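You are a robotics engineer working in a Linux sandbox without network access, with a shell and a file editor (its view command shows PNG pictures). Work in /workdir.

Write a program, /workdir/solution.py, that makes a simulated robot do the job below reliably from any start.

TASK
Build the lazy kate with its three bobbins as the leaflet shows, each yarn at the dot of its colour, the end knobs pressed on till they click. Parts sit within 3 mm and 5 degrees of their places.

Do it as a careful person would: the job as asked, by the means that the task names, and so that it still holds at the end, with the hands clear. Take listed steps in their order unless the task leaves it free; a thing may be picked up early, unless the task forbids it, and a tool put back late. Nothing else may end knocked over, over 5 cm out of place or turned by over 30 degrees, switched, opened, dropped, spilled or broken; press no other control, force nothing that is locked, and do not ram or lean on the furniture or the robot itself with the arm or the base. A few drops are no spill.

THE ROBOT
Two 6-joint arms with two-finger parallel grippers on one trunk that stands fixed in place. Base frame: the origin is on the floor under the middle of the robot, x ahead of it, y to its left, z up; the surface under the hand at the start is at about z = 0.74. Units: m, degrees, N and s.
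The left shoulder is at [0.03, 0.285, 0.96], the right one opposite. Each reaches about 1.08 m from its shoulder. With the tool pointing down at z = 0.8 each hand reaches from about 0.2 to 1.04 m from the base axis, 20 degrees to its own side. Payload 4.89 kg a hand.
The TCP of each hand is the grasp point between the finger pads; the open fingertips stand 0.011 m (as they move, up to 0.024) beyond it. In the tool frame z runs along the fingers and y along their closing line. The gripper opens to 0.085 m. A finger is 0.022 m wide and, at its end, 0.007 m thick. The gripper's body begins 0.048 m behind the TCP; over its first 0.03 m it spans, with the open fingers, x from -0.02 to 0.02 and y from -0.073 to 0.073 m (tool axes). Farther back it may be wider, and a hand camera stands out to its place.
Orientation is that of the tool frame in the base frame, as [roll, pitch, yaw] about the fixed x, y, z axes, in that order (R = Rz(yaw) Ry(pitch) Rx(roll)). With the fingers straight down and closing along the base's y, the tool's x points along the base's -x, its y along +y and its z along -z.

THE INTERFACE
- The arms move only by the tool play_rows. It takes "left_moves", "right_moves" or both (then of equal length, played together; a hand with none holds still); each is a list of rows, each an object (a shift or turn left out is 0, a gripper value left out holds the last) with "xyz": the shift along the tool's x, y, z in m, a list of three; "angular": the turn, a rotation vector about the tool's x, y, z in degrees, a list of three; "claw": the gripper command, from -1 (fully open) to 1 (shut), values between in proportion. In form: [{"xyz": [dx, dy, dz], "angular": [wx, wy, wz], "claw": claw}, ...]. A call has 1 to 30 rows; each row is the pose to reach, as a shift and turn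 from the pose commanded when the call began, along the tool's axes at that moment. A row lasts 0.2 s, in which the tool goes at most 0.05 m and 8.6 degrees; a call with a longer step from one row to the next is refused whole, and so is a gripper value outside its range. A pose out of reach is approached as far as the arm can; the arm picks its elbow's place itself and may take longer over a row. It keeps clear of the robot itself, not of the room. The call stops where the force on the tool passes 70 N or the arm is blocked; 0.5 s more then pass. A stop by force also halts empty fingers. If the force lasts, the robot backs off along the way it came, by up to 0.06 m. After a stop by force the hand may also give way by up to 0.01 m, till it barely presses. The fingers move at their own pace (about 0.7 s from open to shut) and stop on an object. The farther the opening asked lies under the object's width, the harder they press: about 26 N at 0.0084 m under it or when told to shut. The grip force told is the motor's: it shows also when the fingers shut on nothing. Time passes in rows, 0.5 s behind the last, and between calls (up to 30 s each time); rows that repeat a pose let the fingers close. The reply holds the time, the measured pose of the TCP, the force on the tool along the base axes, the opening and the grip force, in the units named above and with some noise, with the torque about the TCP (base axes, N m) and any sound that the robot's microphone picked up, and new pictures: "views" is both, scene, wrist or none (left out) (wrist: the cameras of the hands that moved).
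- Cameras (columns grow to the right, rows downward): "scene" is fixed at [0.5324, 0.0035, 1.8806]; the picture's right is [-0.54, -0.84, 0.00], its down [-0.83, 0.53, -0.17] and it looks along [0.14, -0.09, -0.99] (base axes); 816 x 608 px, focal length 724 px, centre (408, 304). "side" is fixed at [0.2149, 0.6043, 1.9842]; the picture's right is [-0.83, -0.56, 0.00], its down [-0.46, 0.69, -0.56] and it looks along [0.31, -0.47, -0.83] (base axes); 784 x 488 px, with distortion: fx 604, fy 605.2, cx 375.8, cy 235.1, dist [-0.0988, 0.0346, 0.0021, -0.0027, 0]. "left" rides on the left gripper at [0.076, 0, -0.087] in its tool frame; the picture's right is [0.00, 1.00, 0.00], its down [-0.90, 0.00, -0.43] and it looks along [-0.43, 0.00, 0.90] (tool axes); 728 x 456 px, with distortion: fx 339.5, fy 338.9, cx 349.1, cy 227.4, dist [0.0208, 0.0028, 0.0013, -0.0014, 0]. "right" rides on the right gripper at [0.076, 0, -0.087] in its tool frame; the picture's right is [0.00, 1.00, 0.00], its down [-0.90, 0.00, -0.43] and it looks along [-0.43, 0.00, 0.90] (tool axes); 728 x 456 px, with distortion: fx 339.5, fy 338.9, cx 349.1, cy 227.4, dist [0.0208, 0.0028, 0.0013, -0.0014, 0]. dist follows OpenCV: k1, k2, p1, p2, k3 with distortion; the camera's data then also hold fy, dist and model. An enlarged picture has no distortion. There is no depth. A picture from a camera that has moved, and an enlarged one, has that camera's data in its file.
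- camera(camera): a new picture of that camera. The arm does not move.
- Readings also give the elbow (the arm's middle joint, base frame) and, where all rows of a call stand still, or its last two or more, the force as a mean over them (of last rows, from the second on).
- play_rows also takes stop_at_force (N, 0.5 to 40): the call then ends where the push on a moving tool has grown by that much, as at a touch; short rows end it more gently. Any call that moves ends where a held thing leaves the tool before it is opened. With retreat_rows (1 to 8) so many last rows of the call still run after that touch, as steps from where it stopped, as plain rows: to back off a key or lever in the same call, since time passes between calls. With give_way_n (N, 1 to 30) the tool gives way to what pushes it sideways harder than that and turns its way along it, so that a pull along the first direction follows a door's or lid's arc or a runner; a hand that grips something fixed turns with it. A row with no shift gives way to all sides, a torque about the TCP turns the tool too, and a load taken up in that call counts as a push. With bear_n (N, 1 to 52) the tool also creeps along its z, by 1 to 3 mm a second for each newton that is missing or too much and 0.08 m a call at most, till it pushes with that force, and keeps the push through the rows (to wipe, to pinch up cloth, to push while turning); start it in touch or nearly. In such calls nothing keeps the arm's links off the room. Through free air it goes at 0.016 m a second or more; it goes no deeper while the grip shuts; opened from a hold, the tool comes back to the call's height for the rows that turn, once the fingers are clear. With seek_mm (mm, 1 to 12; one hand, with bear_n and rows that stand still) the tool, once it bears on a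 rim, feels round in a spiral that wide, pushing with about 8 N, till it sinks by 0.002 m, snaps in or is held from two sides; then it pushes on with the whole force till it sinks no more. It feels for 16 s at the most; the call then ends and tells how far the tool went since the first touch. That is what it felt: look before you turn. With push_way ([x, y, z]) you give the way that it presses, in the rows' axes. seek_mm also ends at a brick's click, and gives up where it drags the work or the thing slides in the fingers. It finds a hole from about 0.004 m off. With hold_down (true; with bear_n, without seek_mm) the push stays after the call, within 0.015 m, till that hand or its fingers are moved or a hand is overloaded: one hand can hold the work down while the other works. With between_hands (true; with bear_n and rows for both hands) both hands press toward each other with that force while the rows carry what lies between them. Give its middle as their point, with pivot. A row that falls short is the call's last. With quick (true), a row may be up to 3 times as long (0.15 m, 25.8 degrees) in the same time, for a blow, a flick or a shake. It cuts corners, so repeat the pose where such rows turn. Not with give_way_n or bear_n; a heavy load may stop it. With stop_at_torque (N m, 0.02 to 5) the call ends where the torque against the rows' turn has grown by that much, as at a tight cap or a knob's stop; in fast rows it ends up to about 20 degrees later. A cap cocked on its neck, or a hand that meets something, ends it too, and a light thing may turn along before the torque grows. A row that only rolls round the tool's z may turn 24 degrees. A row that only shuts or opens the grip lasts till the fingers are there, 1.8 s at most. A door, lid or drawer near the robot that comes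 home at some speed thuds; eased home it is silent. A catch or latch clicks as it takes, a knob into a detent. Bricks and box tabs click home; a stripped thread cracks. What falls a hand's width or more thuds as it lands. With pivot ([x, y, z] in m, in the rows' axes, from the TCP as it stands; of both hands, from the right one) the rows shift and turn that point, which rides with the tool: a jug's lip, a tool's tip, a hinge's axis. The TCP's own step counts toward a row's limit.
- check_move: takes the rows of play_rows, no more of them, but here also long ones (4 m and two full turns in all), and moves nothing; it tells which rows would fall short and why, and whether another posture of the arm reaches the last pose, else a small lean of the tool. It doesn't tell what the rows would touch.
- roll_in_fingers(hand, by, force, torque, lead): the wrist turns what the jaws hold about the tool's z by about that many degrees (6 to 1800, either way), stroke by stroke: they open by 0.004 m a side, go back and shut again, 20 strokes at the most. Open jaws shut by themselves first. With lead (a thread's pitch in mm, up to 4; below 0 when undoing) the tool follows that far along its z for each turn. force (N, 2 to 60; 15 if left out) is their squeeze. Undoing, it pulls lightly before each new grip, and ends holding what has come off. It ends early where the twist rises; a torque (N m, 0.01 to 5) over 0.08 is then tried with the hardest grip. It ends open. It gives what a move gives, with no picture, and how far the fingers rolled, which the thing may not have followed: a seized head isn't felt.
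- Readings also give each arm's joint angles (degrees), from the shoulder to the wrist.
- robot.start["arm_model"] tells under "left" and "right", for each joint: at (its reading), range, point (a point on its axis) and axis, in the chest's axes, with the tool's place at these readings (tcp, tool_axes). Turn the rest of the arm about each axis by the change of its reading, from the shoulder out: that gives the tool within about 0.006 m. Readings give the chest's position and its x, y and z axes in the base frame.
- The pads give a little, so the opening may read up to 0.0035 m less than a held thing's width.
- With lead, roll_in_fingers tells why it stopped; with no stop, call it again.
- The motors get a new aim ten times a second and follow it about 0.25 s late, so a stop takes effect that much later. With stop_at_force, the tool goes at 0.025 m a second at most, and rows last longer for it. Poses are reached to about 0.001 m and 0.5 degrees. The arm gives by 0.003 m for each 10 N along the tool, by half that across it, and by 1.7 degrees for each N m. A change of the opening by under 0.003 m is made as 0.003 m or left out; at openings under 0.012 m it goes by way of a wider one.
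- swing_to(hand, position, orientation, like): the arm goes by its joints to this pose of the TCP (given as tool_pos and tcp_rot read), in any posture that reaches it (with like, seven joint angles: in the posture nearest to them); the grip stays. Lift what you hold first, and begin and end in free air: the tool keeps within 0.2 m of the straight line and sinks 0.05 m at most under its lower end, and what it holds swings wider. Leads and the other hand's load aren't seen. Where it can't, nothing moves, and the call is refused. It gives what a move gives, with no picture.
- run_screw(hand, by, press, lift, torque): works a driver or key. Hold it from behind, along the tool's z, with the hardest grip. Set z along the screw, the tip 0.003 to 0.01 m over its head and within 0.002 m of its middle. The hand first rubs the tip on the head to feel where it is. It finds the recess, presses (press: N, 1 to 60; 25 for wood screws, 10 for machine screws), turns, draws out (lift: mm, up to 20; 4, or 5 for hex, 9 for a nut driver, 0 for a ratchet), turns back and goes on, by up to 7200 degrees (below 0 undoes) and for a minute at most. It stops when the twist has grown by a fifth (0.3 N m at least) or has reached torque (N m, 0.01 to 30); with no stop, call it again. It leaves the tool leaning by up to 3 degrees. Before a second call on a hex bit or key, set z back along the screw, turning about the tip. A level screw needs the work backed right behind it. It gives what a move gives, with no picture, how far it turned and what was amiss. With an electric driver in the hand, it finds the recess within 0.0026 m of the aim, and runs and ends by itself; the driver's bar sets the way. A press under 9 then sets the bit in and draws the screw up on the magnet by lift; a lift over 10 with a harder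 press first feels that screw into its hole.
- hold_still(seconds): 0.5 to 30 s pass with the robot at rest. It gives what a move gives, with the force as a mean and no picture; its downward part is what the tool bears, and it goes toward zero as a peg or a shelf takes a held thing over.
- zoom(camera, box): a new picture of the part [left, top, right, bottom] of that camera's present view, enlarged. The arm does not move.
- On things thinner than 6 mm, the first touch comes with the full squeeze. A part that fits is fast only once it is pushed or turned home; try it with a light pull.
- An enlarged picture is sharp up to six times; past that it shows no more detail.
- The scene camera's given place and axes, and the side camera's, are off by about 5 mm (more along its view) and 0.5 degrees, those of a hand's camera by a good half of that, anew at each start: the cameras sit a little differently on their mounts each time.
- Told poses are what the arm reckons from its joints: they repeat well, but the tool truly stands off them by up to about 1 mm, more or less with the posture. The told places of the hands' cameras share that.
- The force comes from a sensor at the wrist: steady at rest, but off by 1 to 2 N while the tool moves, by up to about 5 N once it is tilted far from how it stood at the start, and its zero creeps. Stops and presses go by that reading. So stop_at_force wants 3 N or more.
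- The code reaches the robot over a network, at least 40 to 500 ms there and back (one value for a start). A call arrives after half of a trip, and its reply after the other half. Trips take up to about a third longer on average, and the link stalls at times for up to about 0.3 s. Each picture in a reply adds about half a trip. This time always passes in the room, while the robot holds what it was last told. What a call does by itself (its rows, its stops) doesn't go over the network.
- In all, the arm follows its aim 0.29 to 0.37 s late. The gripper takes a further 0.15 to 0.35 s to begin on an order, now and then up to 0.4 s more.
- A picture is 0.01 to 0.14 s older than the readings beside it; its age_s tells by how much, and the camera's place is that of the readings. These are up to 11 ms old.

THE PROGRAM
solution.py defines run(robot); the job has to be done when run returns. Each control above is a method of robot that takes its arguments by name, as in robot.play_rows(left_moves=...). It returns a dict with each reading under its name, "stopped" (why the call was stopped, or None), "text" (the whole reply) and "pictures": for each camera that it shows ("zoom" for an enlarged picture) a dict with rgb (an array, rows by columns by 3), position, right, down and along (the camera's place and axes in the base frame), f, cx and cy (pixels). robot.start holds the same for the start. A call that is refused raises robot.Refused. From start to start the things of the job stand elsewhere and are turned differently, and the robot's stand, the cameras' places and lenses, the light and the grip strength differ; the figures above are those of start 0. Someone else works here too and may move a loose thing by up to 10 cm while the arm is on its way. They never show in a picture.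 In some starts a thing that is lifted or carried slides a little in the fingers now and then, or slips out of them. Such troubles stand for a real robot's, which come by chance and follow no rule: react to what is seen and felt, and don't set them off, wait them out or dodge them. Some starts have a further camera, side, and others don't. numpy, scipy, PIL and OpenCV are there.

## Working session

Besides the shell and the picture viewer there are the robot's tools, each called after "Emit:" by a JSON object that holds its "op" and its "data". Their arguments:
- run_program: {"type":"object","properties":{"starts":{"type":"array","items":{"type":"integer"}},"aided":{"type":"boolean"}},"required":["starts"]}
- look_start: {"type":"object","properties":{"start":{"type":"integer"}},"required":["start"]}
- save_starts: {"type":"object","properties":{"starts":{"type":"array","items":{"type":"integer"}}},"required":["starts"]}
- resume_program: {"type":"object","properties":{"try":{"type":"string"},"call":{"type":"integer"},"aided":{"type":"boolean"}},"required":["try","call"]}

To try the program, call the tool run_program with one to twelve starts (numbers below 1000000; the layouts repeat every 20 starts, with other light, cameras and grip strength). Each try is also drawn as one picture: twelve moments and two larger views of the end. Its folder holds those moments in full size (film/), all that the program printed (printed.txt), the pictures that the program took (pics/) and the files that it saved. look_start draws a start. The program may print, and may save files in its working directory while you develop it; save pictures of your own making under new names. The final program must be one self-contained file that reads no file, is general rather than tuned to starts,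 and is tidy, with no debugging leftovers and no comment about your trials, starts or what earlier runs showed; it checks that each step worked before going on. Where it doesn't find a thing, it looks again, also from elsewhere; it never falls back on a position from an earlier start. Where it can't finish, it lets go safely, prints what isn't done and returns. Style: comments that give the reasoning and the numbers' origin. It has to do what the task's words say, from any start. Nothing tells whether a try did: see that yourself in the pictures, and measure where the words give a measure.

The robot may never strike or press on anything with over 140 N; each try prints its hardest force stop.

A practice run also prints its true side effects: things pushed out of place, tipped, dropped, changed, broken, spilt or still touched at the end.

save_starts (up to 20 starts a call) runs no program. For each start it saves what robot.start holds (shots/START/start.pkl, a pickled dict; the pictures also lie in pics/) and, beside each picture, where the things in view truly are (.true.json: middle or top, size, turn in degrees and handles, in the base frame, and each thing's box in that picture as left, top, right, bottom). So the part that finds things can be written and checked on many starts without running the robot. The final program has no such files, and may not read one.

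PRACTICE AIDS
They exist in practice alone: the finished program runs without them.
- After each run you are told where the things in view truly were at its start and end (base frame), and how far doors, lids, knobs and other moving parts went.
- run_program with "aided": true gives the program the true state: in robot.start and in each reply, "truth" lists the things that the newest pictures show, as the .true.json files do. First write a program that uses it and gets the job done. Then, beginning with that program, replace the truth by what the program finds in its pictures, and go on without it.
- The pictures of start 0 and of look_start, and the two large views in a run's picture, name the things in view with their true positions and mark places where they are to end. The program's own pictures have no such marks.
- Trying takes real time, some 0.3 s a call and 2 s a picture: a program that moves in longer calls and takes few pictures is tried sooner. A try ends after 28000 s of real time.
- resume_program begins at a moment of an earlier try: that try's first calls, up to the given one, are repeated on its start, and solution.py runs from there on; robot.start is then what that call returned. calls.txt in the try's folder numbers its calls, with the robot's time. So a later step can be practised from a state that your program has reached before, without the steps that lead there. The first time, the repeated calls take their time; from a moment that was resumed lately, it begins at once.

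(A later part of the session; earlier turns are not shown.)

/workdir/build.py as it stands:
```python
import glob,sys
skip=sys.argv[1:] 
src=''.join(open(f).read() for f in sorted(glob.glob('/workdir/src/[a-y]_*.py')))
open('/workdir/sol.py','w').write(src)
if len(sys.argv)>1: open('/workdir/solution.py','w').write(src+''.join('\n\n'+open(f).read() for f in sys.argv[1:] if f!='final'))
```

```bash
cd /workdir && cat src/d_survey.py
```

```text
# --------------------------------------------------------------- surveying

# Tints are (log red/green, log blue/green, log brightness) less the table's own, which takes
# out each camera's colour cast and exposure. Mean and spread, as sampled from pictures.
TINTS = {
    "table": ((0, 0, 0), (0.05, 0.07, 0.25)),
    "shadow": ((0.03, 0, -0.6), (0.06, 0.09, 0.25)),
    "teal": ((-0.33, 0.38, -0.05), (0.06, 0.07, 0.25)),
    "cherry": ((0.22, -0.11, -0.05), (0.07, 0.1, 0.25)),
    "walnut": ((0.14, 0.08, -0.38), (0.07, 0.09, 0.2)),
    "maple": ((-0.09, 0.08, 0.35), (0.05, 0.07, 0.15)),
    "black": ((-0.2, 0.33, -0.85), (0.12, 0.1, 0.25)),
    "white": ((-0.22, 0.34, 0.5), (0.07, 0.08, 0.2)),
    "red": ((1.05, 0.37, -0.65), (0.3, 0.15, 0.35)),
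    "yellow": ((-0.03, -1.0, -0.2), (0.1, 0.3, 0.35)),
    "blue": ((-0.75, 1.05, -0.45), (0.18, 0.22, 0.35)),
}
COLOURS = {"base": "cherry", "bar": "cherry", "thick tray": "teal", "thin tray": "teal", "washer": "black",
           "whorl": "walnut", "flange": "maple", "knob": "white", "rod": "steel", **{yarn + " core": yarn for yarn in YARNS}}

TABLE_LEVEL = 0.74          # as the task tells; measured again on the base
PLAUSIBLE = 0.1             # the score from which a patch is worth a closer look; parts in plain view have 0.3 to 0.6
CELL = 2.5 * MM
CELLS = np.stack(np.meshgrid(np.arange(0.36, 1.12, CELL), np.arange(-0.72, 0.7, CELL),
                             TABLE_LEVEL + 0.025, indexing="ij"), -1)[:, :, 0]      # all that the hands reach


def grown(mask, cells):
    return cv2.dilate(mask.astype(np.uint8), cv2.getStructuringElement(cv2.MORPH_ELLIPSE, (2 * cells + 1,) * 2)) > 0


def stencil(mask):
    """Weights that give 1 for a patch of just this shape: colour inside counts for it, colour round it against."""
    rim = grown(mask, 4) & ~grown(mask, 1)
    return (mask / max(mask.sum(), 1) - 0.6 * rim / max(rim.sum(), 1)).astype(np.float32)


class Chart:
    """A picture redrawn as a plan of the table, with each cell's chance of having each colour."""

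    def __init__(self, view):
        self.view = view
        self.pixels = view.project(CELLS)
        self.seen = view.contains(self.pixels) & ~view.hidden(CELLS)
        tints = tint_of(view.sample(view.blurred(0.7), self.pixels) - DARK)
        warm = tints[self.seen & (tints[..., 1] < -0.2)][::7]
        table = np.median(warm, axis=0) if len(warm) else np.zeros(3)
        for _ in range(8):      # the table's tint is the commonest of the warm ones
            weight = np.exp(-np.sum(((warm - table) / TINTS["table"][1]) ** 2, -1) / 2) + 1e-12
            table = weight @ warm / weight.sum() if len(warm) else table
        odds = {name: (1 + np.sum(((tints - table - mean) / spread) ** 2, -1) / 6) ** -4.5
                for name, (mean, spread) in TINTS.items()}
        total = sum(odds.values()) + 1e-3       # with a little left for "none of these"
        self.chance = {name: (odd / total * self.seen).astype(np.float32) for name, odd in odds.items()}
        # A lying rod mirrors the ceiling. That makes a thin bluish-bright streak in the colour of what it lies on.
        blue = np.log(view.sample(view.blurred(0.7), self.pixels)[..., 2])
        ground = sum(self.chance[name] for name in ("table", "shadow", "teal", "cherry"))
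        bright = cv2.morphologyEx(blue, cv2.MORPH_TOPHAT, np.ones((5, 5))) / 0.2
        gap = cv2.morphologyEx(ground, cv2.MORPH_BLACKHAT, np.ones((9, 9)), borderValue=0)
        self.chance["steel"] = np.clip(bright, 0, 1) * np.clip(gap, 0, 1)

    def cell_of(self, points):
        """The (row, column) behind or in front of which the camera sees each point."""
        return (self.view.at_height(points, CELLS[0, 0, 2]) - CELLS[0, 0])[..., :2] / CELL

    def cover(self, thing, corner, size):
        """Which cells of a window the thing covers in the picture."""
        hull = cv2.convexHull(((self.cell_of(thing.hull) - corner)[:, ::-1] * 16).astype(np.int32))
        return cv2.fillPoly(np.zeros(size, np.uint8), [hull], 255, cv2.LINE_AA, shift=4) > 200

    def erase(self, thing, margin=2, colours=None):
        covered = grown(self.cover(thing, 0, self.seen.shape), margin)
        for colour in colours or self.chance:
            self.chance[colour][covered] = 0

    def overlay(self, thing, slack):
        """The thing shifted by up to slack cells so that it covers its colour best, scored by that."""
        cells = self.cell_of(thing.hull)
        corner = cells.min(0).astype(int) - 5
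        size = cells.max(0).astype(int) + 6 - corner
        rows, columns = [np.clip(np.arange(c - slack, c + s + slack), 0, n - 1) for c, s, n in zip(corner, size, self.seen.shape)]
        fill = cv2.matchTemplate(self.chance[COLOURS[thing.name]][np.ix_(rows, columns)],
                                 stencil(self.cover(thing, corner, size)), cv2.TM_CCORR)
        shift = (np.array(np.unravel_index(fill.argmax(), fill.shape)) - slack) * CELL
        return Thing(thing.name, thing.pose.shifted([*shift, 0]), float(fill.max()))

    def peaks(self, name, count):
        """Up to count places (point, heading, score) where a patch has this thing's colour and footprint."""
        shape = SHAPES[name]
        cells = int(np.linalg.norm(shape.half) / CELL) + 5
        ticks = np.arange(-cells, cells + 1) * CELL
        around = np.stack(np.meshgrid(ticks, ticks, 0, indexing="ij"), -1)[:, :, 0]
        fill, best, found = 0, 0, []
        for yaw in range(0, 180, 3 if shape is ROD else 5 if isinstance(shape, Board) else 180):
            footprint = shape.distance(around @ (lying(yaw) if shape is ROD else turn(UP, yaw)) + shape.middle) < 0
            turned = cv2.filter2D(self.chance[COLOURS[name]], -1, stencil(footprint), borderType=cv2.BORDER_CONSTANT)
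            fill, best = np.maximum(turned, fill), np.where(turned > fill, yaw, best)
        while len(found) < count and fill.max() > 0.15:
            at = np.unravel_index(fill.argmax(), fill.shape)
            found.append((CELLS[at], best[at], float(fill[at])))
            fill[np.linalg.norm(CELLS - CELLS[at], axis=-1) < 0.9 * max(shape.width, shape.height)] = 0
        return found

    def leaflet(self, level):
        """The leaflet stands behind the work, on the near edge of the largest white patch."""
        white = (self.chance["white"] > 0.5) & (CELLS[..., 0] > 0.7)
        count, labels, stats, _ = cv2.connectedComponentsWithStats(
            cv2.morphologyEx(white.astype(np.uint8), cv2.MORPH_CLOSE, np.ones((3, 3))))
        if count < 2 or stats[1:, cv2.CC_STAT_AREA].max() * CELL ** 2 < 0.004:
            return None
        patch = CELLS[labels == 1 + stats[1:, cv2.CC_STAT_AREA].argmax()]
        hull = cv2.approxPolyDP(cv2.convexHull(patch[:, :2].astype(np.float32)), 5 * MM, True)[:, 0]
        near = np.argmin(np.roll(hull, -1, axis=0)[:, 1] - hull[:, 1])      # the hull runs anticlockwise
        left, right = [self.view.at_height(np.r_[hull[i % len(hull)], patch[0, 2]], level) for i in (near, near + 1)]
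        R = turn(UP, heading(right - left)) @ turn([1, 0, 0], LEAFLET_LEAN)
        return Thing("leaflet", Pose((left + right) / 2 + R[:, 1] * LEAFLET.half[1], R))


def resting(shape, R, point, floor):
    """The pose of orientation R that has the shape's middle over point and its lowest part on floor."""
    if isinstance(shape, Board):
        drop = abs(R[2]) @ shape.half
    else:
        drop = abs(R[2, 2]) * shape.half[2] + np.hypot(*R[2, :2]) * shape.radius
    return Pose(np.r_[point[:2], floor + drop] - R @ shape.middle, R)


def lying(yaw):
    """On its side, with its top toward yaw."""
    return turn(UP, yaw) @ turn([0, 1, 0], 90)


def distinct(things, least):
    """Those of the things that score more than least and do not overlap a better one, the best first."""
    kept = []
    for thing in sorted(things, key=lambda thing: -thing.score):
        if thing.score > least and all(other.distance(thing.middle) > 3 * MM for other in kept):
            kept.append(thing)
    return kept


class Table:
    """What is known to stand where."""

    def __init__(self):
        self.level = TABLE_LEVEL
        self.base = None
        self.leaflet = None
        self.trays = []
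        self.loose = []
        self.visited = []       # the loose things that a hand has gone to in vain
        self.built = {}         # (name, place): pose in the base's axes

    def kate(self):
        return [Thing("base", self.base)] + [Thing(name, self.base * pose) for (name, _), pose in self.built.items()]

    def things(self):
        return self.kate() + self.trays + self.loose + [Thing("table", Pose(self.level * UP))] + [self.leaflet] * bool(self.leaflet)

    def floors(self, point, doubt):
        """The levels on which a thing that is within doubt of point may rest."""
        levels, on_table = [], True
        for board in self.trays + ([Thing("base", self.base)] if self.base else []):
            gap = outside(abs(board.pose.inverse()(point) - board.shape.middle)[:2] - board.shape.half[:2])
            levels += [self.level + board.shape.height] * int(gap < doubt)
            on_table &= gap > -doubt
        return levels + [self.level] * int(on_table)

    def missing(self, name):
        return (1 if name == "bar" or name.endswith("core") else 3) - sum(built == name for built, _ in self.built)

    def add(self, thing, place):
        self.built[thing.name, place] = self.base.inverse() * thing.pose
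        self.loose = [other for other in self.loose if self.missing(other.name) and thing.distance(other.middle) > 0]

    def visit(self, name):
        """Take the likeliest such part off the list. Each visit in vain halves a place's chance."""
        def chance(thing):
            return thing.score / 2 ** sum(old.name == name and old.distance(thing.middle) < 5 * MM for old in self.visited)

        thing = max([thing for thing in self.loose if thing.name == name], key=chance, default=None)
        if thing:
            self.loose.remove(thing)
            self.visited.append(thing)
        return thing

    def find(self, chart, name, count, least=PLAUSIBLE):
        """The best count patches of this thing's colour whose edges fit its shape too."""
        view, shape, found = chart.view, SHAPES[name], []
        for point, yaw, _ in chart.peaks(name, count + 2):
            if isinstance(shape, Board):
                turns = [turn(UP, yaw + by + half) for by in (-3, -1.5, 0, 1.5, 3) for half in (0, 180)[:1 + (shape is BASE)]]
            else:
                turns = [np.eye(3)] + [lying(yaw) for yaw in range(0, 180, 12) if shape is CORE]
            loose = shape not in (BASE, THICK_TRAY, THIN_TRAY)
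            guesses = []
            for R, floor in itertools.product(turns, self.floors(point, 40 * MM) if loose else [self.level]):
                middle = view.at_height(point, resting(shape, R, point, floor)(shape.middle)[2])
                guess = chart.overlay(Thing(name, resting(shape, R, middle, floor)), 8)
                guess.score -= 0.2 * (loose and floor not in self.floors(guess.middle, 2 * MM))
                guesses.append(guess)
            fill = max(guess.score for guess in guesses)
            step = max(MM, view.pixel_size(point))
            pose, score = search([view], shape, [g.pose for g in guesses if g.score > fill - 0.06], grid(5 * MM, step), step)
            pose, _ = refine([view], shape, pose, [2 * MM, 2 * MM, 0, 0, 0, 4], (2, 1.5, 1.5))
            found.append(Thing(name, pose, score * fill))
        return distinct(found, least)[:count]

    def find_rods(self, chart):
        """Lying rods show as streaks. Standing, they have no colour of their own: the tray's sockets say where to look
        for them, and as the tray looks alike when turned half round, the edges seen there say on which side first."""
        view, shape, rods = chart.view, rod_top(ROD.height - SOCKET_DEPTH), []
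        for point, yaw, score in chart.peaks("rod", self.missing("rod")):
            floor = max(self.floors(point, 0), default=self.level)
            if score > 0.3:
                rods.append(Thing("rod", resting(ROD, lying(yaw), view.at_height(point, floor + ROD.radius), floor), score))
        if len(rods) == self.missing("rod"):
            return rods
        for tray, half in itertools.product([tray for tray in self.trays if tray.shape is THICK_TRAY], (0, 180)):
            poses = [Pose(socket + UP * shape.height) for socket in (tray.pose * Pose(R=turn(UP, half)))(SOCKETS)]
            step = view.pixel_size(poses[0].p) / 2
            scores = [search([view], shape, [pose], grid(3 * MM, step), step)[1] for pose in poses]
            rods += [Thing("rod", pose, (2 * score + max(scores)) / 3) for pose, score in zip(poses, scores)]
        return rods

    def find_propped(self, view, name):
        """A fallen disc often ends leaning on a board's side, shaded and foreshortened. Its outline is sought along all sides."""
        shape, found = SHAPES[name], []
        for board, side, tilt in itertools.product(self.trays + self.kate()[:1], range(4), np.radians(range(35, 90, 5))):
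            # Its rim stands on the table, and its underside or its upper rim touches the board.
            rim = min(board.shape.height / np.tan(tilt), shape.width * np.cos(tilt))
            out = rim - shape.radius * np.cos(tilt) + shape.height / 2 * np.sin(tilt)
            if out > 0:     # or it would tip onto the board
                frame, (across, along) = board.pose * Pose(board.shape.middle, turn(UP, 90 * side)), np.roll(board.shape.half[:2], side)
                pose = resting(shape, frame.R @ turn([0, 1, 0], np.degrees(tilt)), frame([across + out, 0, 0]), self.level)
                step = view.pixel_size(pose.p)
                found.append(Thing(name, *search([view], shape, [pose], grid([2 * step, along], step, frame.R.T[:2]), step)))
        return distinct(found, 0.27)        # other changes score up to 0.25

    def find_base(self, chart):
        """Take the chart's word for the base where that is unknown or no longer fits its known place."""
        step = chart.view.pixel_size(CELLS[150, 280])

        def score(pose):
            return search([chart.view], BASE, [pose], grid(4 * MM, step), step)[1]

        for found in self.find(chart, "base", 1, 0 if self.built else PLAUSIBLE):       # the bobbins cover much of its colour
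            if self.base is None:
                self.base = found.pose
            elif np.linalg.norm(found.middle - self.base(BASE.middle)) > 8 * MM and score(found.pose) > score(self.base):
                R = found.pose.R @ turn(UP, 0 if found.pose.R[:, 0] @ self.base.R[:, 0] > 0 else 180)
                self.base = resting(BASE, R, found.middle, self.level)

    def free_spots(self, near):
        """Points between the trays and the base, where there is surely table, the nearest first."""
        corners = np.concatenate([thing.hull[:, :2] for thing in self.trays + self.kate()[:1]])
        outline = cv2.convexHull(corners.astype(np.float32))
        spots = [spot for spot in CELLS[::8, ::8].reshape(-1, 3) if cv2.pointPolygonTest(outline, tuple(spot[:2]), True) > 35 * MM]
        return sorted(spots, key=lambda spot: np.linalg.norm(spot[:2] - near))

    def survey(self, chart):
        """Replace what is known by what the chart shows, as far as it sees."""
        def out_of_sight(things):
            return [thing for thing in things if not chart.view.contains(chart.view.project(thing.middle), 20)]

        self.trays, self.loose = out_of_sight(self.trays), out_of_sight(self.loose)
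        self.leaflet = chart.leaflet(self.level) or self.leaflet
        self.supplement(chart, PARTS)

    def supplement(self, chart, names):
        """Add the trays and the named parts, where the chart shows one that is not yet known."""
        self.leaflet = self.leaflet or chart.leaflet(self.level)
        if self.leaflet:
            chart.erase(self.leaflet, 4)
        for name in ("thick tray", "thin tray"):
            if all(tray.name != name for tray in self.trays):
                self.trays += self.find(chart, name, 1)
        base, *built = self.kate()
        chart.erase(base, colours=["cherry"])
        for thing in built:
            chart.erase(thing)
        for name in filter(self.missing, names):
            known = [thing for thing in self.loose if thing.name == name]
            found = self.find_rods(chart) if name == "rod" else self.find(chart, name, self.missing(name))
            self.loose += [thing for thing in found if all(other.distance(thing.middle) > 10 * MM for other in known)]
```

```bash
cd /workdir && cat src/e_hand.py; cat sl.sh; cat x8.py
```

```text
# ------------------------------------------------------------------ moving

FULL_OPEN = 85 * MM
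CAMERA_AT = np.array([76, 0, -87]) * MM     # the hand camera in the tool frame
FAST = 45 * MM                              # a row's length in free air; 50 mm are allowed
STRETCH = 0.79                              # from the second joint to the fourth; 0.817 with a straight elbow (arm_model)


def pointing_down(yaw, lean=0):
    """At yaw 0 the fingers close along y and the camera is on the robot's side. A lean above 0 lifts that side."""
    return turn(UP, yaw) @ turn([0, 1, 0], lean) @ np.diag([-1.0, 1.0, -1.0])


def camera_on(point, R, distance, off):
    """The tool pose of orientation R whose camera sees point from distance, off degrees from the tool's z."""
    ray = np.array([-np.sin(np.radians(off)), 0, np.cos(np.radians(off))])
    return Pose(point - R @ (CAMERA_AT + distance * ray), R)


def tip_reach(opening):
    """How far the fingertips stand beyond the TCP: they ride on 57 mm links, 11 mm out when open, 24 when shut."""
    return 0.024 - 0.057 + np.sqrt(0.057 ** 2 - (opening / 2 - 0.006) ** 2)


@functools.lru_cache(maxsize=None)
def gripper(millimetres):
    """The gripper at this opening, as boxes (the camera's first) and as points on them, in the tool frame.

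    The spans (mm) are the task's figures, filled in from pictures of the hand."""
    gap, tip = millimetres / 2, tip_reach(millimetres * MM) / MM
    spans = [((62, 100), (-14, 14), (-118, -80)), ((-56, -31), (-18, 18), (-124, -80)),
             ((-42, 42), (-42, 42), (-300, -95)), ((-20, 20), (-73, 73), (-100, -48))]
    for side in (-1, 1):
        spans += [((-11, 11), (side * gap, side * (gap + 7.5)), (tip - 38, tip)),
                  ((-9, 9), (side * (gap + 7.5), side * (gap + 15)), (tip - 42, tip - 6)),
                  ((-18, 18), (side * gap, side * (gap + 38)), (tip - 65, tip - 41))]
    boxes, points = [], []
    for span in np.sort(spans):
        size = np.ptp(span, axis=1)
        boxes.append((Board(size), Pose(np.r_[span[:2].mean(axis=1), span[2, 1]] * MM)))
        lattice = np.array(list(itertools.product(*[np.linspace(*ends, min(8, 2 + int(s / 6))) for ends, s in zip(span, size)])))
        points.append(lattice[np.any(np.isclose(lattice[..., None], span), axis=(1, 2))] * MM)
    return boxes, np.concatenate(points)


def clearance(tool, opening, things):
    """The least gap between the gripper, on its way straight down to this pose, and those things that reach up to it."""
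    boxes, points = gripper(round(opening / MM))
    points, gaps, hulls = tool(points), [], []
    for thing in things:
        top = thing.hull[:, 2].max()
        rises = np.arange(0, top - points[:, 2].min() - 1.5 * MM, 8 * MM)[:, None, None] * UP      # heights are good to 1.5 mm
        if len(rises):
            gaps.append(thing.distance(points[points[:, 2] < top + 10 * MM] + rises).min())
            hulls += list(tool.inverse()(thing.hull - rises))
    return min(gaps + [box.distance(np.concatenate(hulls) - at.p).min() for box, at in boxes]) if gaps else 1.0


class Load(Thing):
    """A thing in the fingers, placed in the tool frame."""

    def __init__(self, name, pose):
        super().__init__(name, pose)
        self.foot = pose(-self.shape.height * UP)
        self.tilt = angle_between(pose.axis, -UP)

    @classmethod
    def taken(cls, thing, tool):
        """The flat pads centre the thing, and square it to their closing line."""
        pose = tool.inverse() * thing.pose
        axis = unit(pose.axis * [1, 0, 1])
        if thing.shape is CORE and axis[2] > 0:     # either end will do as its top
            axis = -axis
        R = np.column_stack([np.cross([0, 1, 0], axis), [0, 1, 0], axis])
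        return cls(thing.name, Pose(pose(thing.shape.middle) * [1, 0, 1] - R @ thing.shape.middle, R))

    def upright(self, yaw):
        """The tool's orientation, about yaw, in which the load stands upright."""
        R = pointing_down(yaw)
        return swing(R @ self.pose.axis, UP) @ R

    def level(self, yaw):
        """The tool's orientation, about yaw, in which the load lies level."""
        R = pointing_down(yaw)
        return swing(R @ self.pose.axis, R @ self.pose.axis * [1, 1, 0]) @ R

    def over(self, point, yaw):
        """The tool's pose in which the load stands upright with its lower end at point."""
        R = self.upright(yaw)
        return Pose(point - R @ self.foot, R)


class Hand:
    def __init__(self, robot, side):
        self.robot, self.side = robot, side
        self.outward = 1 if side == "left" else -1
        self.shoulder = np.array([0.06, 0.42 * self.outward, 0.96])     # where the first two joints' axes cross
        self.clicks = 0
        self.read(robot.start)
        self.aim = self.pose        # the commanded pose, from which rows are reckoned
        self.lens = View(robot.start["pictures"][side])
        self.eye = self.pose.inverse() * self.lens.told
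        self.mount = Pose()
        self.load = None

    def read(self, reply):
        self.reply = reply
        self.pose = Pose(reply[self.side + "_tool_pos"],
                         Rotation.from_euler("xyz", reply[self.side + "_tcp_rot"], degrees=True).as_matrix())
        self.opening = reply[self.side + "_width"]
        self.clicks += sum(line.startswith("heard") and ("snap" in line or "click" in line) for line in reply["text"].splitlines())

    def rows_to(self, targets, step):
        """Poses that lead from the aim through the targets, 8 degrees and a step (one, or one a target) apart at most."""
        poses, last = [], self.aim
        for target, step in zip(targets, np.broadcast_to(step, len(targets))):
            six = last.offset_to(target)
            count = int(np.ceil(max(np.linalg.norm(six[:3]) / step, np.degrees(np.linalg.norm(six[3:])) / 8, 1e-6)))
            poses += [last.nudged(six * k / count) for k in range(1, count + 1)]
            last = target
        return poses

    def row(self, pose):
        relative = self.aim.inverse() * pose
        return {"xyz": relative.p.tolist(), "angular": Rotation.from_matrix(relative.R).as_rotvec(degrees=True).tolist()}

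    def move(self, *targets, step=FAST, opening=None, **feel):
        """Go through the targets, and come to rest. With options to feel its way by, the move may end early."""
        poses = self.rows_to(targets, step)
        poses += poses[-1:] * (not feel)
        for first in range(0, len(poses), 30):
            part = poses[first:first + 30]
            rows = [self.row(pose) for pose in part]
            if opening is not None:
                rows[0]["claw"] = float(np.clip(1 - 2 * opening / FULL_OPEN, -1, 1))
            self.read(self.robot.play_rows(**{self.side + "_moves": rows}, **feel))
            self.aim = part[-1]
            if self.reply["stopped"]:
                break
        # The arm's own aim shifts unseen where it stops or falls short, so ours is drawn toward the readings.
        error = self.aim.offset_to(self.pose)
        astray = self.reply["stopped"] or np.linalg.norm(error[:3]) > 8 * MM or np.linalg.norm(error[3:]) > np.radians(2)
        self.aim = self.pose if astray else self.aim.nudged(0.4 * error)
        if self.load and not self.grips(self.load.shape):
            lost, self.load = self.load, None
            raise Setback(f"the {lost.name} has left the fingers")
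        if astray and not feel:
            raise Setback(f"the {self.side} arm did not arrive: {self.reply['stopped']}")

    def grips(self, shape):
        """Whether the opening fits the shape; pads and rubber give by a few millimetres."""
        return -2.5 * MM < shape.width - self.opening < (10 * MM if shape is WASHER else 4 * MM)

    def burden(self):
        """At rest: the upward force on the tool, and the torque about the fingers' closing line."""
        self.read(self.robot.hold_still(seconds=0.6))
        return np.array([self.reply[self.side + "_force"][2], self.reply[self.side + "_wrist_torque"] @ self.pose.R[:, 1]])

    def line_up(self, target, point, within):
        """Steer out what joint friction leaves between a point of the tool and its place in target.

        The tool sinks 2 mm with each correction, so that no joint has to reverse for the way down."""
        for _ in range(4):
            error = (self.pose * Pose(point)).offset_to(target * Pose(point)) * [1, 1, 0, 1, 1, 1]
            if np.linalg.norm(error[:2]) < within and abs(error[5]) < within / 0.1:
                break
            self.move((self.aim * Pose(point)).nudged(0.7 * error).raised(-2 * MM) * Pose(-point))

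    def overreach(self, pose):
        """By how much the arm would be stretched too far. The lengths are those of arm_model.

        The arm folds in an upright plane that passes 134 mm outside the wrist, and the 100 mm link
        between its fourth joint and the wrist lies in that plane, square to the tool."""
        wrist = pose([0, 0, -0.242]) - self.shoulder
        ahead = np.sqrt(max(wrist[0] ** 2 + wrist[1] ** 2 - 0.134 ** 2, 1e-6))
        way = turn(UP, heading(wrist) + self.outward * np.degrees(np.arctan2(0.134, ahead)))[:, 0]
        link = 0.1 * unit([-pose.axis[2], pose.axis @ way])
        return max(0, ahead - link[0] - np.sqrt(max(STRETCH ** 2 - (wrist[2] - link[1]) ** 2, 0)))

    def within_reach(self, pose):
        """The pose, drawn in level toward the shoulder as far as need be."""
        return pose.shifted(unit((self.shoulder - pose([0, 0, -0.242])) * [1, 1, 0]) * self.overreach(pose))

    def reaches(self, pose):
        return self.overreach(pose) < 30 * MM and "fall short" not in self.robot.check_move(**{self.side + "_moves": [self.row(pose)]})["text"]

    def carried(self):
        return Thing(self.load.name, self.pose * self.load.pose)

    def look(self, points=None, margin=0, at_load=False):
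        """A picture: the whole view, or the part round these points, at most six times enlarged."""
        if points is None:
            picture = self.robot.camera(camera=self.side)["pictures"][self.side]
        else:
            camera = self.pose * self.eye * self.mount
            ways = np.vstack([camera.R.T[:2], -camera.R.T[:2]])
            pixels = self.lens.project(np.reshape(points, (-1, 1, 3)) + margin * ways, camera).reshape(-1, 2)
            pixels = np.clip(pixels, 0, self.lens.size)
            half = self.lens.size * np.clip(np.max(np.ptp(pixels, axis=0) / self.lens.size), 1 / 6, 0.98) / 2
            middle = np.clip((pixels.min(0) + pixels.max(0)) / 2, half, self.lens.size - half)
            picture = self.robot.zoom(camera=self.side, box=np.r_[middle - half, middle + half].tolist())["pictures"]["zoom"]
        view = View(picture, self.mount)
        view.blockers = [(box, self.pose * at) for box, at in gripper(round(self.opening / MM))[0][4 if at_load else 1:]]
        if self.load and not at_load:
            view.blockers.append((self.load.shape, self.carried().pose))
        return view
#!/bin/bash
# short log
sed -n '/prepare (/,$p' runs/$1/log.txt | grep "==\|!!\|locate\b\|locate_lying_rod rod\|streak\|lower depth\|pick \[\|Trace\|Error" | grep -v "fit locate" | cut -c1-150
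_rng=[None];_left=[3]
_insert=Job.insert
def insert(self,hand,place):
    if _rng[0] is None: _rng[0]=np.random.default_rng(int(abs(self.table.base.p[0])*1e6))
    rng=_rng[0];key=(hand.load.name,place);done=self.__dict__.setdefault('_done',set())
    if key not in done and rng.random()<{'bar':0,'knob':0.1,'rod':0.05,'core':0.45}.get(hand.load.kind,0.3):
        done.add(key)
        _,yaw,waiting=self.stance(hand,hand.load,place);self.park(self.other(hand))
        high=hand.within_reach(hand.aim.raised(max(0,self.safe_level(hand,hand.aim)-hand.aim.p[2])))
        hand.move(hand.aim.raised(24*MM),step=12*MM)
        poses=hand.rows_to([high,hand.within_reach(waiting.raised(max(0,high.p[2]-waiting.p[2])))],FAST)[:30]
        k=int(rng.integers(0,max(1,len(poses)-1)))
        rows=[hand.row(p) for p in poses];rows[k]['claw']=float(np.clip(1-2*(hand.load.shape.width+0.01)/FULL_OPEN,-1,1))
        name=hand.load.name;hand.load=None
        hand.read(self.robot.play_rows(**{hand.side+'_moves':rows}));hand.aim=hand.pose
        LOG('!! DROP',name,k,len(poses),poses[min(k+1,len(poses)-1)].p)
        raise Setback('dropped '+name)
    done.add(key)
    return _insert(self,hand,place)
Job.insert=insert
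FAVOURED_YAWS=(0,0,30,-30,0,60,-60)
```

```bash
cd /workdir && python build.py final && cmp solution.py sol_032_final.py && echo same; ./sl.sh 033_start256 | tail -80
```

```text
same
    lower depth 108.3 of 109.0 off [-0.5  0.2]
== add ['yellow core', 1]
    locate yellow core [ 0.8782 -0.394   0.7759] axis [-0.  0.  1.]
    locate yellow core [ 0.8784 -0.3941  0.7745] axis [-0.  0.  1.]
   r 456.8 pick [ 0.8784 -0.3941  0.8065] e [0.5 0.5 0.3] [-0.1  0.  -0. ] F [0.1, 0.2, 0.8] w 0.0549 {'stop_at_force': 8} 
   r 458.9 pick [ 0.8786 -0.3939  0.8066] e [0.4 0.4 0.3] [-0.1  0.  -0. ] F [0.0, 0.4, 0.7] w 0.0413 {'opening': 0} 
    pick [ 0.6 -0.  -2.6] [ 0. -0.]
    lower depth 108.0 of 109.0 off [-0.7  0.1]
== add ['blue core', 2]
    locate blue core [ 0.7933 -0.2718  0.7872] axis [ 0. -0.  1.]
    locate blue core [ 0.7936 -0.272   0.7861] axis [-0.  0.  1.]
   r 484.8 pick [ 0.7936 -0.272   0.818 ] e [ 0.4  0.2 -0. ] [ 0. -0. -0.] F [-0.2, 0.8, 0.4] w 0.0539 {'stop_at_force': 8} 
   r 487.0 pick [ 0.7937 -0.2719  0.818 ] e [0.3 0.1 0.1] [ 0. -0. -0.] F [-0.2, 0.8, 0.7] w 0.042 {'opening': 0} 
    pick [ 0.4 -0.  -3. ] [0. 0.]
    lower depth 107.8 of 109.0 off [0.2 0.5]
== add ['flange', 0]
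    locate flange [ 0.7531 -0.4602  0.7565] axis [-0. -0.  1.]
    locate flange [ 0.7532 -0.4602  0.7558] axis [-0.  0.  1.]
   r 509.6 pick [ 0.7532 -0.4602  0.7724] e [ 0.6 -0.1 -0.5] [0.1 0.2 0.1] F [-0.3, -0.1, 0.3] w 0.0679 {'stop_at_force': 8} 
   r 511.8 pick [ 0.7534 -0.4602  0.7722] e [0.4 0.  0.1] [0.1 0.  0.1] F [-0.5, 0.0, 0.1] w 0.0549 {'opening': 0} 
    pick [ 0.6 -0.  11.5] [0.1 0. ]
!! DROP flange 12 16 [ 0.712  -0.0213  0.9619]
!! add dropped flange
== add ['flange', 0]
    locate flange [ 0.6969 -0.3623  0.7564] axis [ 0. -0.  1.]
    locate flange [ 0.697  -0.3621  0.7558] axis [-0. -0.  1.]
   r 541.6 pick [ 0.697  -0.3621  0.7723] e [ 0.2  0.6 -0.3] [ 0.1  0.2 -0.1] F [-0.3, -0.5, 0.4] w 0.0679 {'stop_at_force': 8} 
   r 544.0 pick [ 0.6971 -0.3619  0.7722] e [0.  0.5 0.3] [-0.   0.  -0.1] F [-1.8, 0.5, 2.3] w 0.0556 {'opening': 0} 
    pick [ 0.1 -0.  11.7] [ 0.1 -0. ]
    lower depth 38.6 of 39.0 off [ 0.9 -0. ]
== add ['flange', 1]
    locate flange [ 0.7071 -0.2702  0.7562] axis [ 0. -0.  1.]
    locate flange [ 0.7072 -0.2701  0.7557] axis [-0. -0.  1.]
   r 569.0 pick [ 0.7072 -0.2701  0.7723] e [ 0.4  0.4 -0.3] [-0.   0.  -0.1] F [-0.1, 0.7, 0.0] w 0.0683 {'stop_at_force': 8} 
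   r 571.2 pick [ 0.7073 -0.27    0.7722] e [ 0.3  0.4 -0.1] [-0.   0.  -0.1] F [0.1, 0.6, 0.2] w 0.056 {'opening': 0} 
    pick [ 0.4 -0.  11.4] [ 0. -0.]
!! DROP flange 3 10 [ 0.7158 -0.2267  0.9618]
!! add dropped flange
== add ['flange', 1]
    locate flange [ 0.7072 -0.2704  0.7563] axis [ 0. -0.  1.]
    locate flange [ 0.7071 -0.27    0.7558] axis [-0.  0.  1.]
   r 601.7 pick [ 0.7071 -0.27    0.7724] e [ 0.3 -0.  -0.3] [-0.1 -0.1 -0. ] F [0.3, 0.2, 0.4] w 0.0679 {'stop_at_force': 8} 
   r 603.8 pick [ 0.7072 -0.27    0.7723] e [-0.1  0.5 -0.2] [0.1 0.  0. ] F [-0.1, -0.4, -0.2] w 0.056 {'opening': 0} 
    pick [ 0.  -0.  11.3] [0. 0.]
    lower depth 38.5 of 39.0 off [-0.2  0.4]
== add ['flange', 2]
!! locate the flange is not where it was
!! pick the flange is not where it was
!! add the flange is not where it was
== add ['flange', 2]
!! locate the flange is not where it was
!! pick the flange is not where it was
!! add the flange is not where it was
== add ['flange', 2]
    locate flange [ 0.7121 -0.0566  0.7896] axis [-0.23 -0.41  0.88]
    locate flange [ 0.7121 -0.0567  0.7899] axis [-0.18 -0.44  0.88]
   r 694.4 pick [ 0.7051 -0.0677  0.8043] e [ 0.2 -0.2 -0.2] [ 0.1 -0.2  0.1] F [-1.8, 0.7, -1.2] w 0.0679 {'stop_at_force': 8} 
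   r 696.5 pick [ 0.7052 -0.0678  0.8042] e [ 0.1 -0.2 -0.1] [ 0.  -0.1 -0.1] F [-1.5, 0.9, -0.9] w 0.0556 {'opening': 0} 
    pick [-1.4  0.  14.5] [-15.  -0.]
    lower depth 38.9 of 39.0 off [-0.8  0.1]
== add ['bar', 1]
    locate bar [0.7301 0.3819 0.774 ] axis [-0.  0.  1.]
    locate bar [0.7303 0.382  0.7738] axis [ 0. -0.  1.]
   l 722.2 pick [0.7126 0.3851 0.7934] e [0.3 0.5 0.8] [ 0.1 -0.1 -0.1] F [0.5, -0.1, 0.1] w 0.0381 {'stop_at_force': 8} 
   l 724.0 pick [0.7127 0.3853 0.7937] e [0.2 0.3 0.5] [ 0.  -0.1 -0.1] F [0.8, -0.3, 0.1] w 0.0259 {'opening': 0} 
    pick [-17.7  -0.   14.4] [-0.1  0. ]
!! add a rod's tip is not where it should be
== add ['bar', 1]
!! add a rod's tip is not where it should be
== add ['bar', 1]
!! add a rod's tip is not where it should be
== add ['bar', 1]
!! add a rod's tip is not where it should be
== add ['bar', 1]
!! add a rod's tip is not where it should be
== add ['bar', 1]
!! add a rod's tip is not where it should be
== add ['bar', 1]
!! add a rod's tip is not where it should be
== put_down [1]
```

```bash
cd /workdir && ls runs/033_start256 runs/033_start256/film; ls runs/033_start256/pics | tail -40; grep -n "" runs/033_start256/log.txt | sed -n '/694.4/,+25p' | cut -c1-200
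```

```text
runs/033_start256:
calls.txt
film
film.png
log.txt
looks.pkl
pics
printed.txt
solution.py

runs/033_start256/film:
00_0s.png
01_36s.png
02_81s.png
03_122s.png
04_175s.png
05_270s.png
06_376s.png
07_581s.png
08_637s.png
09_734s.png
10_766s.png
11_806s.png
441_scene.json
441_scene.png
444_zoom.json
444_zoom.png
445_zoom.json
445_zoom.png
447_scene.json
447_scene.png
449_zoom.json
449_zoom.png
452_zoom.json
452_zoom.png
453_zoom.json
453_zoom.png
455_scene.json
455_scene.png
458_zoom.json
458_zoom.png
459_zoom.json
459_zoom.png
461_scene.json
461_scene.png
464_zoom.json
464_zoom.png
465_zoom.json
465_zoom.png
467_scene.json
467_scene.png
469_zoom.json
469_zoom.png
472_zoom.json
472_zoom.png
473_zoom.json
473_zoom.png
475_scene.json
475_scene.png
478_zoom.json
478_zoom.png
479_zoom.json
479_zoom.png
660:   r 694.4 pick [ 0.7051 -0.0677  0.8043] e [ 0.2 -0.2 -0.2] [ 0.1 -0.2  0.1] F [-1.8, 0.7, -1.2] w 0.0679 {'stop_at_force': 8} 
661:   r 696.5 pick [ 0.7052 -0.0678  0.8042] e [ 0.1 -0.2 -0.1] [ 0.  -0.1 -0.1] F [-1.5, 0.9, -0.9] w 0.0556 {'opening': 0} 
662:    pick [-1.4  0.  14.5] [-15.  -0.]
663:   r 699.9 fly [ 0.8044 -0.0739  0.957 ] e [-0.   0.5 -0.6] [-0.   0.1  0.1] F [-1.0, 1.2, -0.2] w 0.0556 {'opening': None} 
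664:    look gauge call 374
665:    fit fitted 0.48 [ 0.8095 -0.0707  0.9418] d [ 0.6  0.1 -0.9] lean [ 1.  -1.3] n1 0.1s
666:    fit fitted 0.48 [ 0.8094 -0.0708  0.9419] d [ 0.5  0.  -0.8] lean [ 1.1 -1.3] n1 0.0s
667:    gauge [-1.7 -0.2 15.5] [-15.2  -1.6] yaw 180.0
668:    look sight_tip call 375
669:    fit sight_tip 0.46 [ 0.7787 -0.0895  0.9033] d [ 0.1 -0.8 -0.1] lean [-0.2 -0.5] n1 0.0s
670:   r 702.2 poise [ 0.7734 -0.0918  0.9398] e [ 0.1 -0.1  0. ] [0.1 0.2 0.3] F [-0.3, 0.7, -0.5] w 0.0556  
671:   r 707.5 lower [ 0.7735 -0.0919  0.8888] e [ 0.8 -0.1  0.1] [0.1 0.1 0.2] F [-0.9, 0.4, 1.3] w 0.0556 {'stop_at_force': 7} 
672:    lower depth 38.9 of 39.0 off [-0.8  0.1]
673:   r 709.9 release [ 0.7738 -0.0919  0.9541] e [0.  0.1 0. ] [ 0.  -0.1  0.1] F [-1.1, 0.9, -0.6] w 0.0689 {'opening': np.float64(0.068)} 
674:    look confirm call 379
675:    fit confirm 0.55 [ 0.7794 -0.0896  0.8747] d [ 0.7 -0.  -0.6] lean [-0.  0.] n1 0.1s
676:== add ['bar', 1]
677:    options left yaw -10 lean 0 rating 0.2 gap 9.1
678:    options right yaw -10 lean 30 rating 42.9 gap 10.1
679:   r 714.0 fly [ 0.33 -0.55  1.12] e [-2.3  2.   0.2] [ 0.1 -0.2  0.1] F [-0.3, -0.4, 0.3] w 0.0689 {'opening': None} 
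680:    options left yaw -10 lean 0 rating 0.2 gap 9.1
681:   l 717.0 fly [0.7122 0.3823 0.9541] e [0.6 0.4 0.8] [-0.1  0.2  0.1] F [0.4, 0.0, -0.2] w 0.0381 {'opening': np.float64(0.038000000000000006)} 
682:    look pick call 383
683:    fit locate 0.79 [0.7301 0.3819 0.78  ] d [-9.4  4.7 27.7] lean [ 0.2 -0.1] n34 0.8s
684:    locate bar [0.7301 0.3819 0.774 ] axis [-0.  0.  1.]
685:    options left yaw -10 lean 0 rating 0.2 gap 11.9
```

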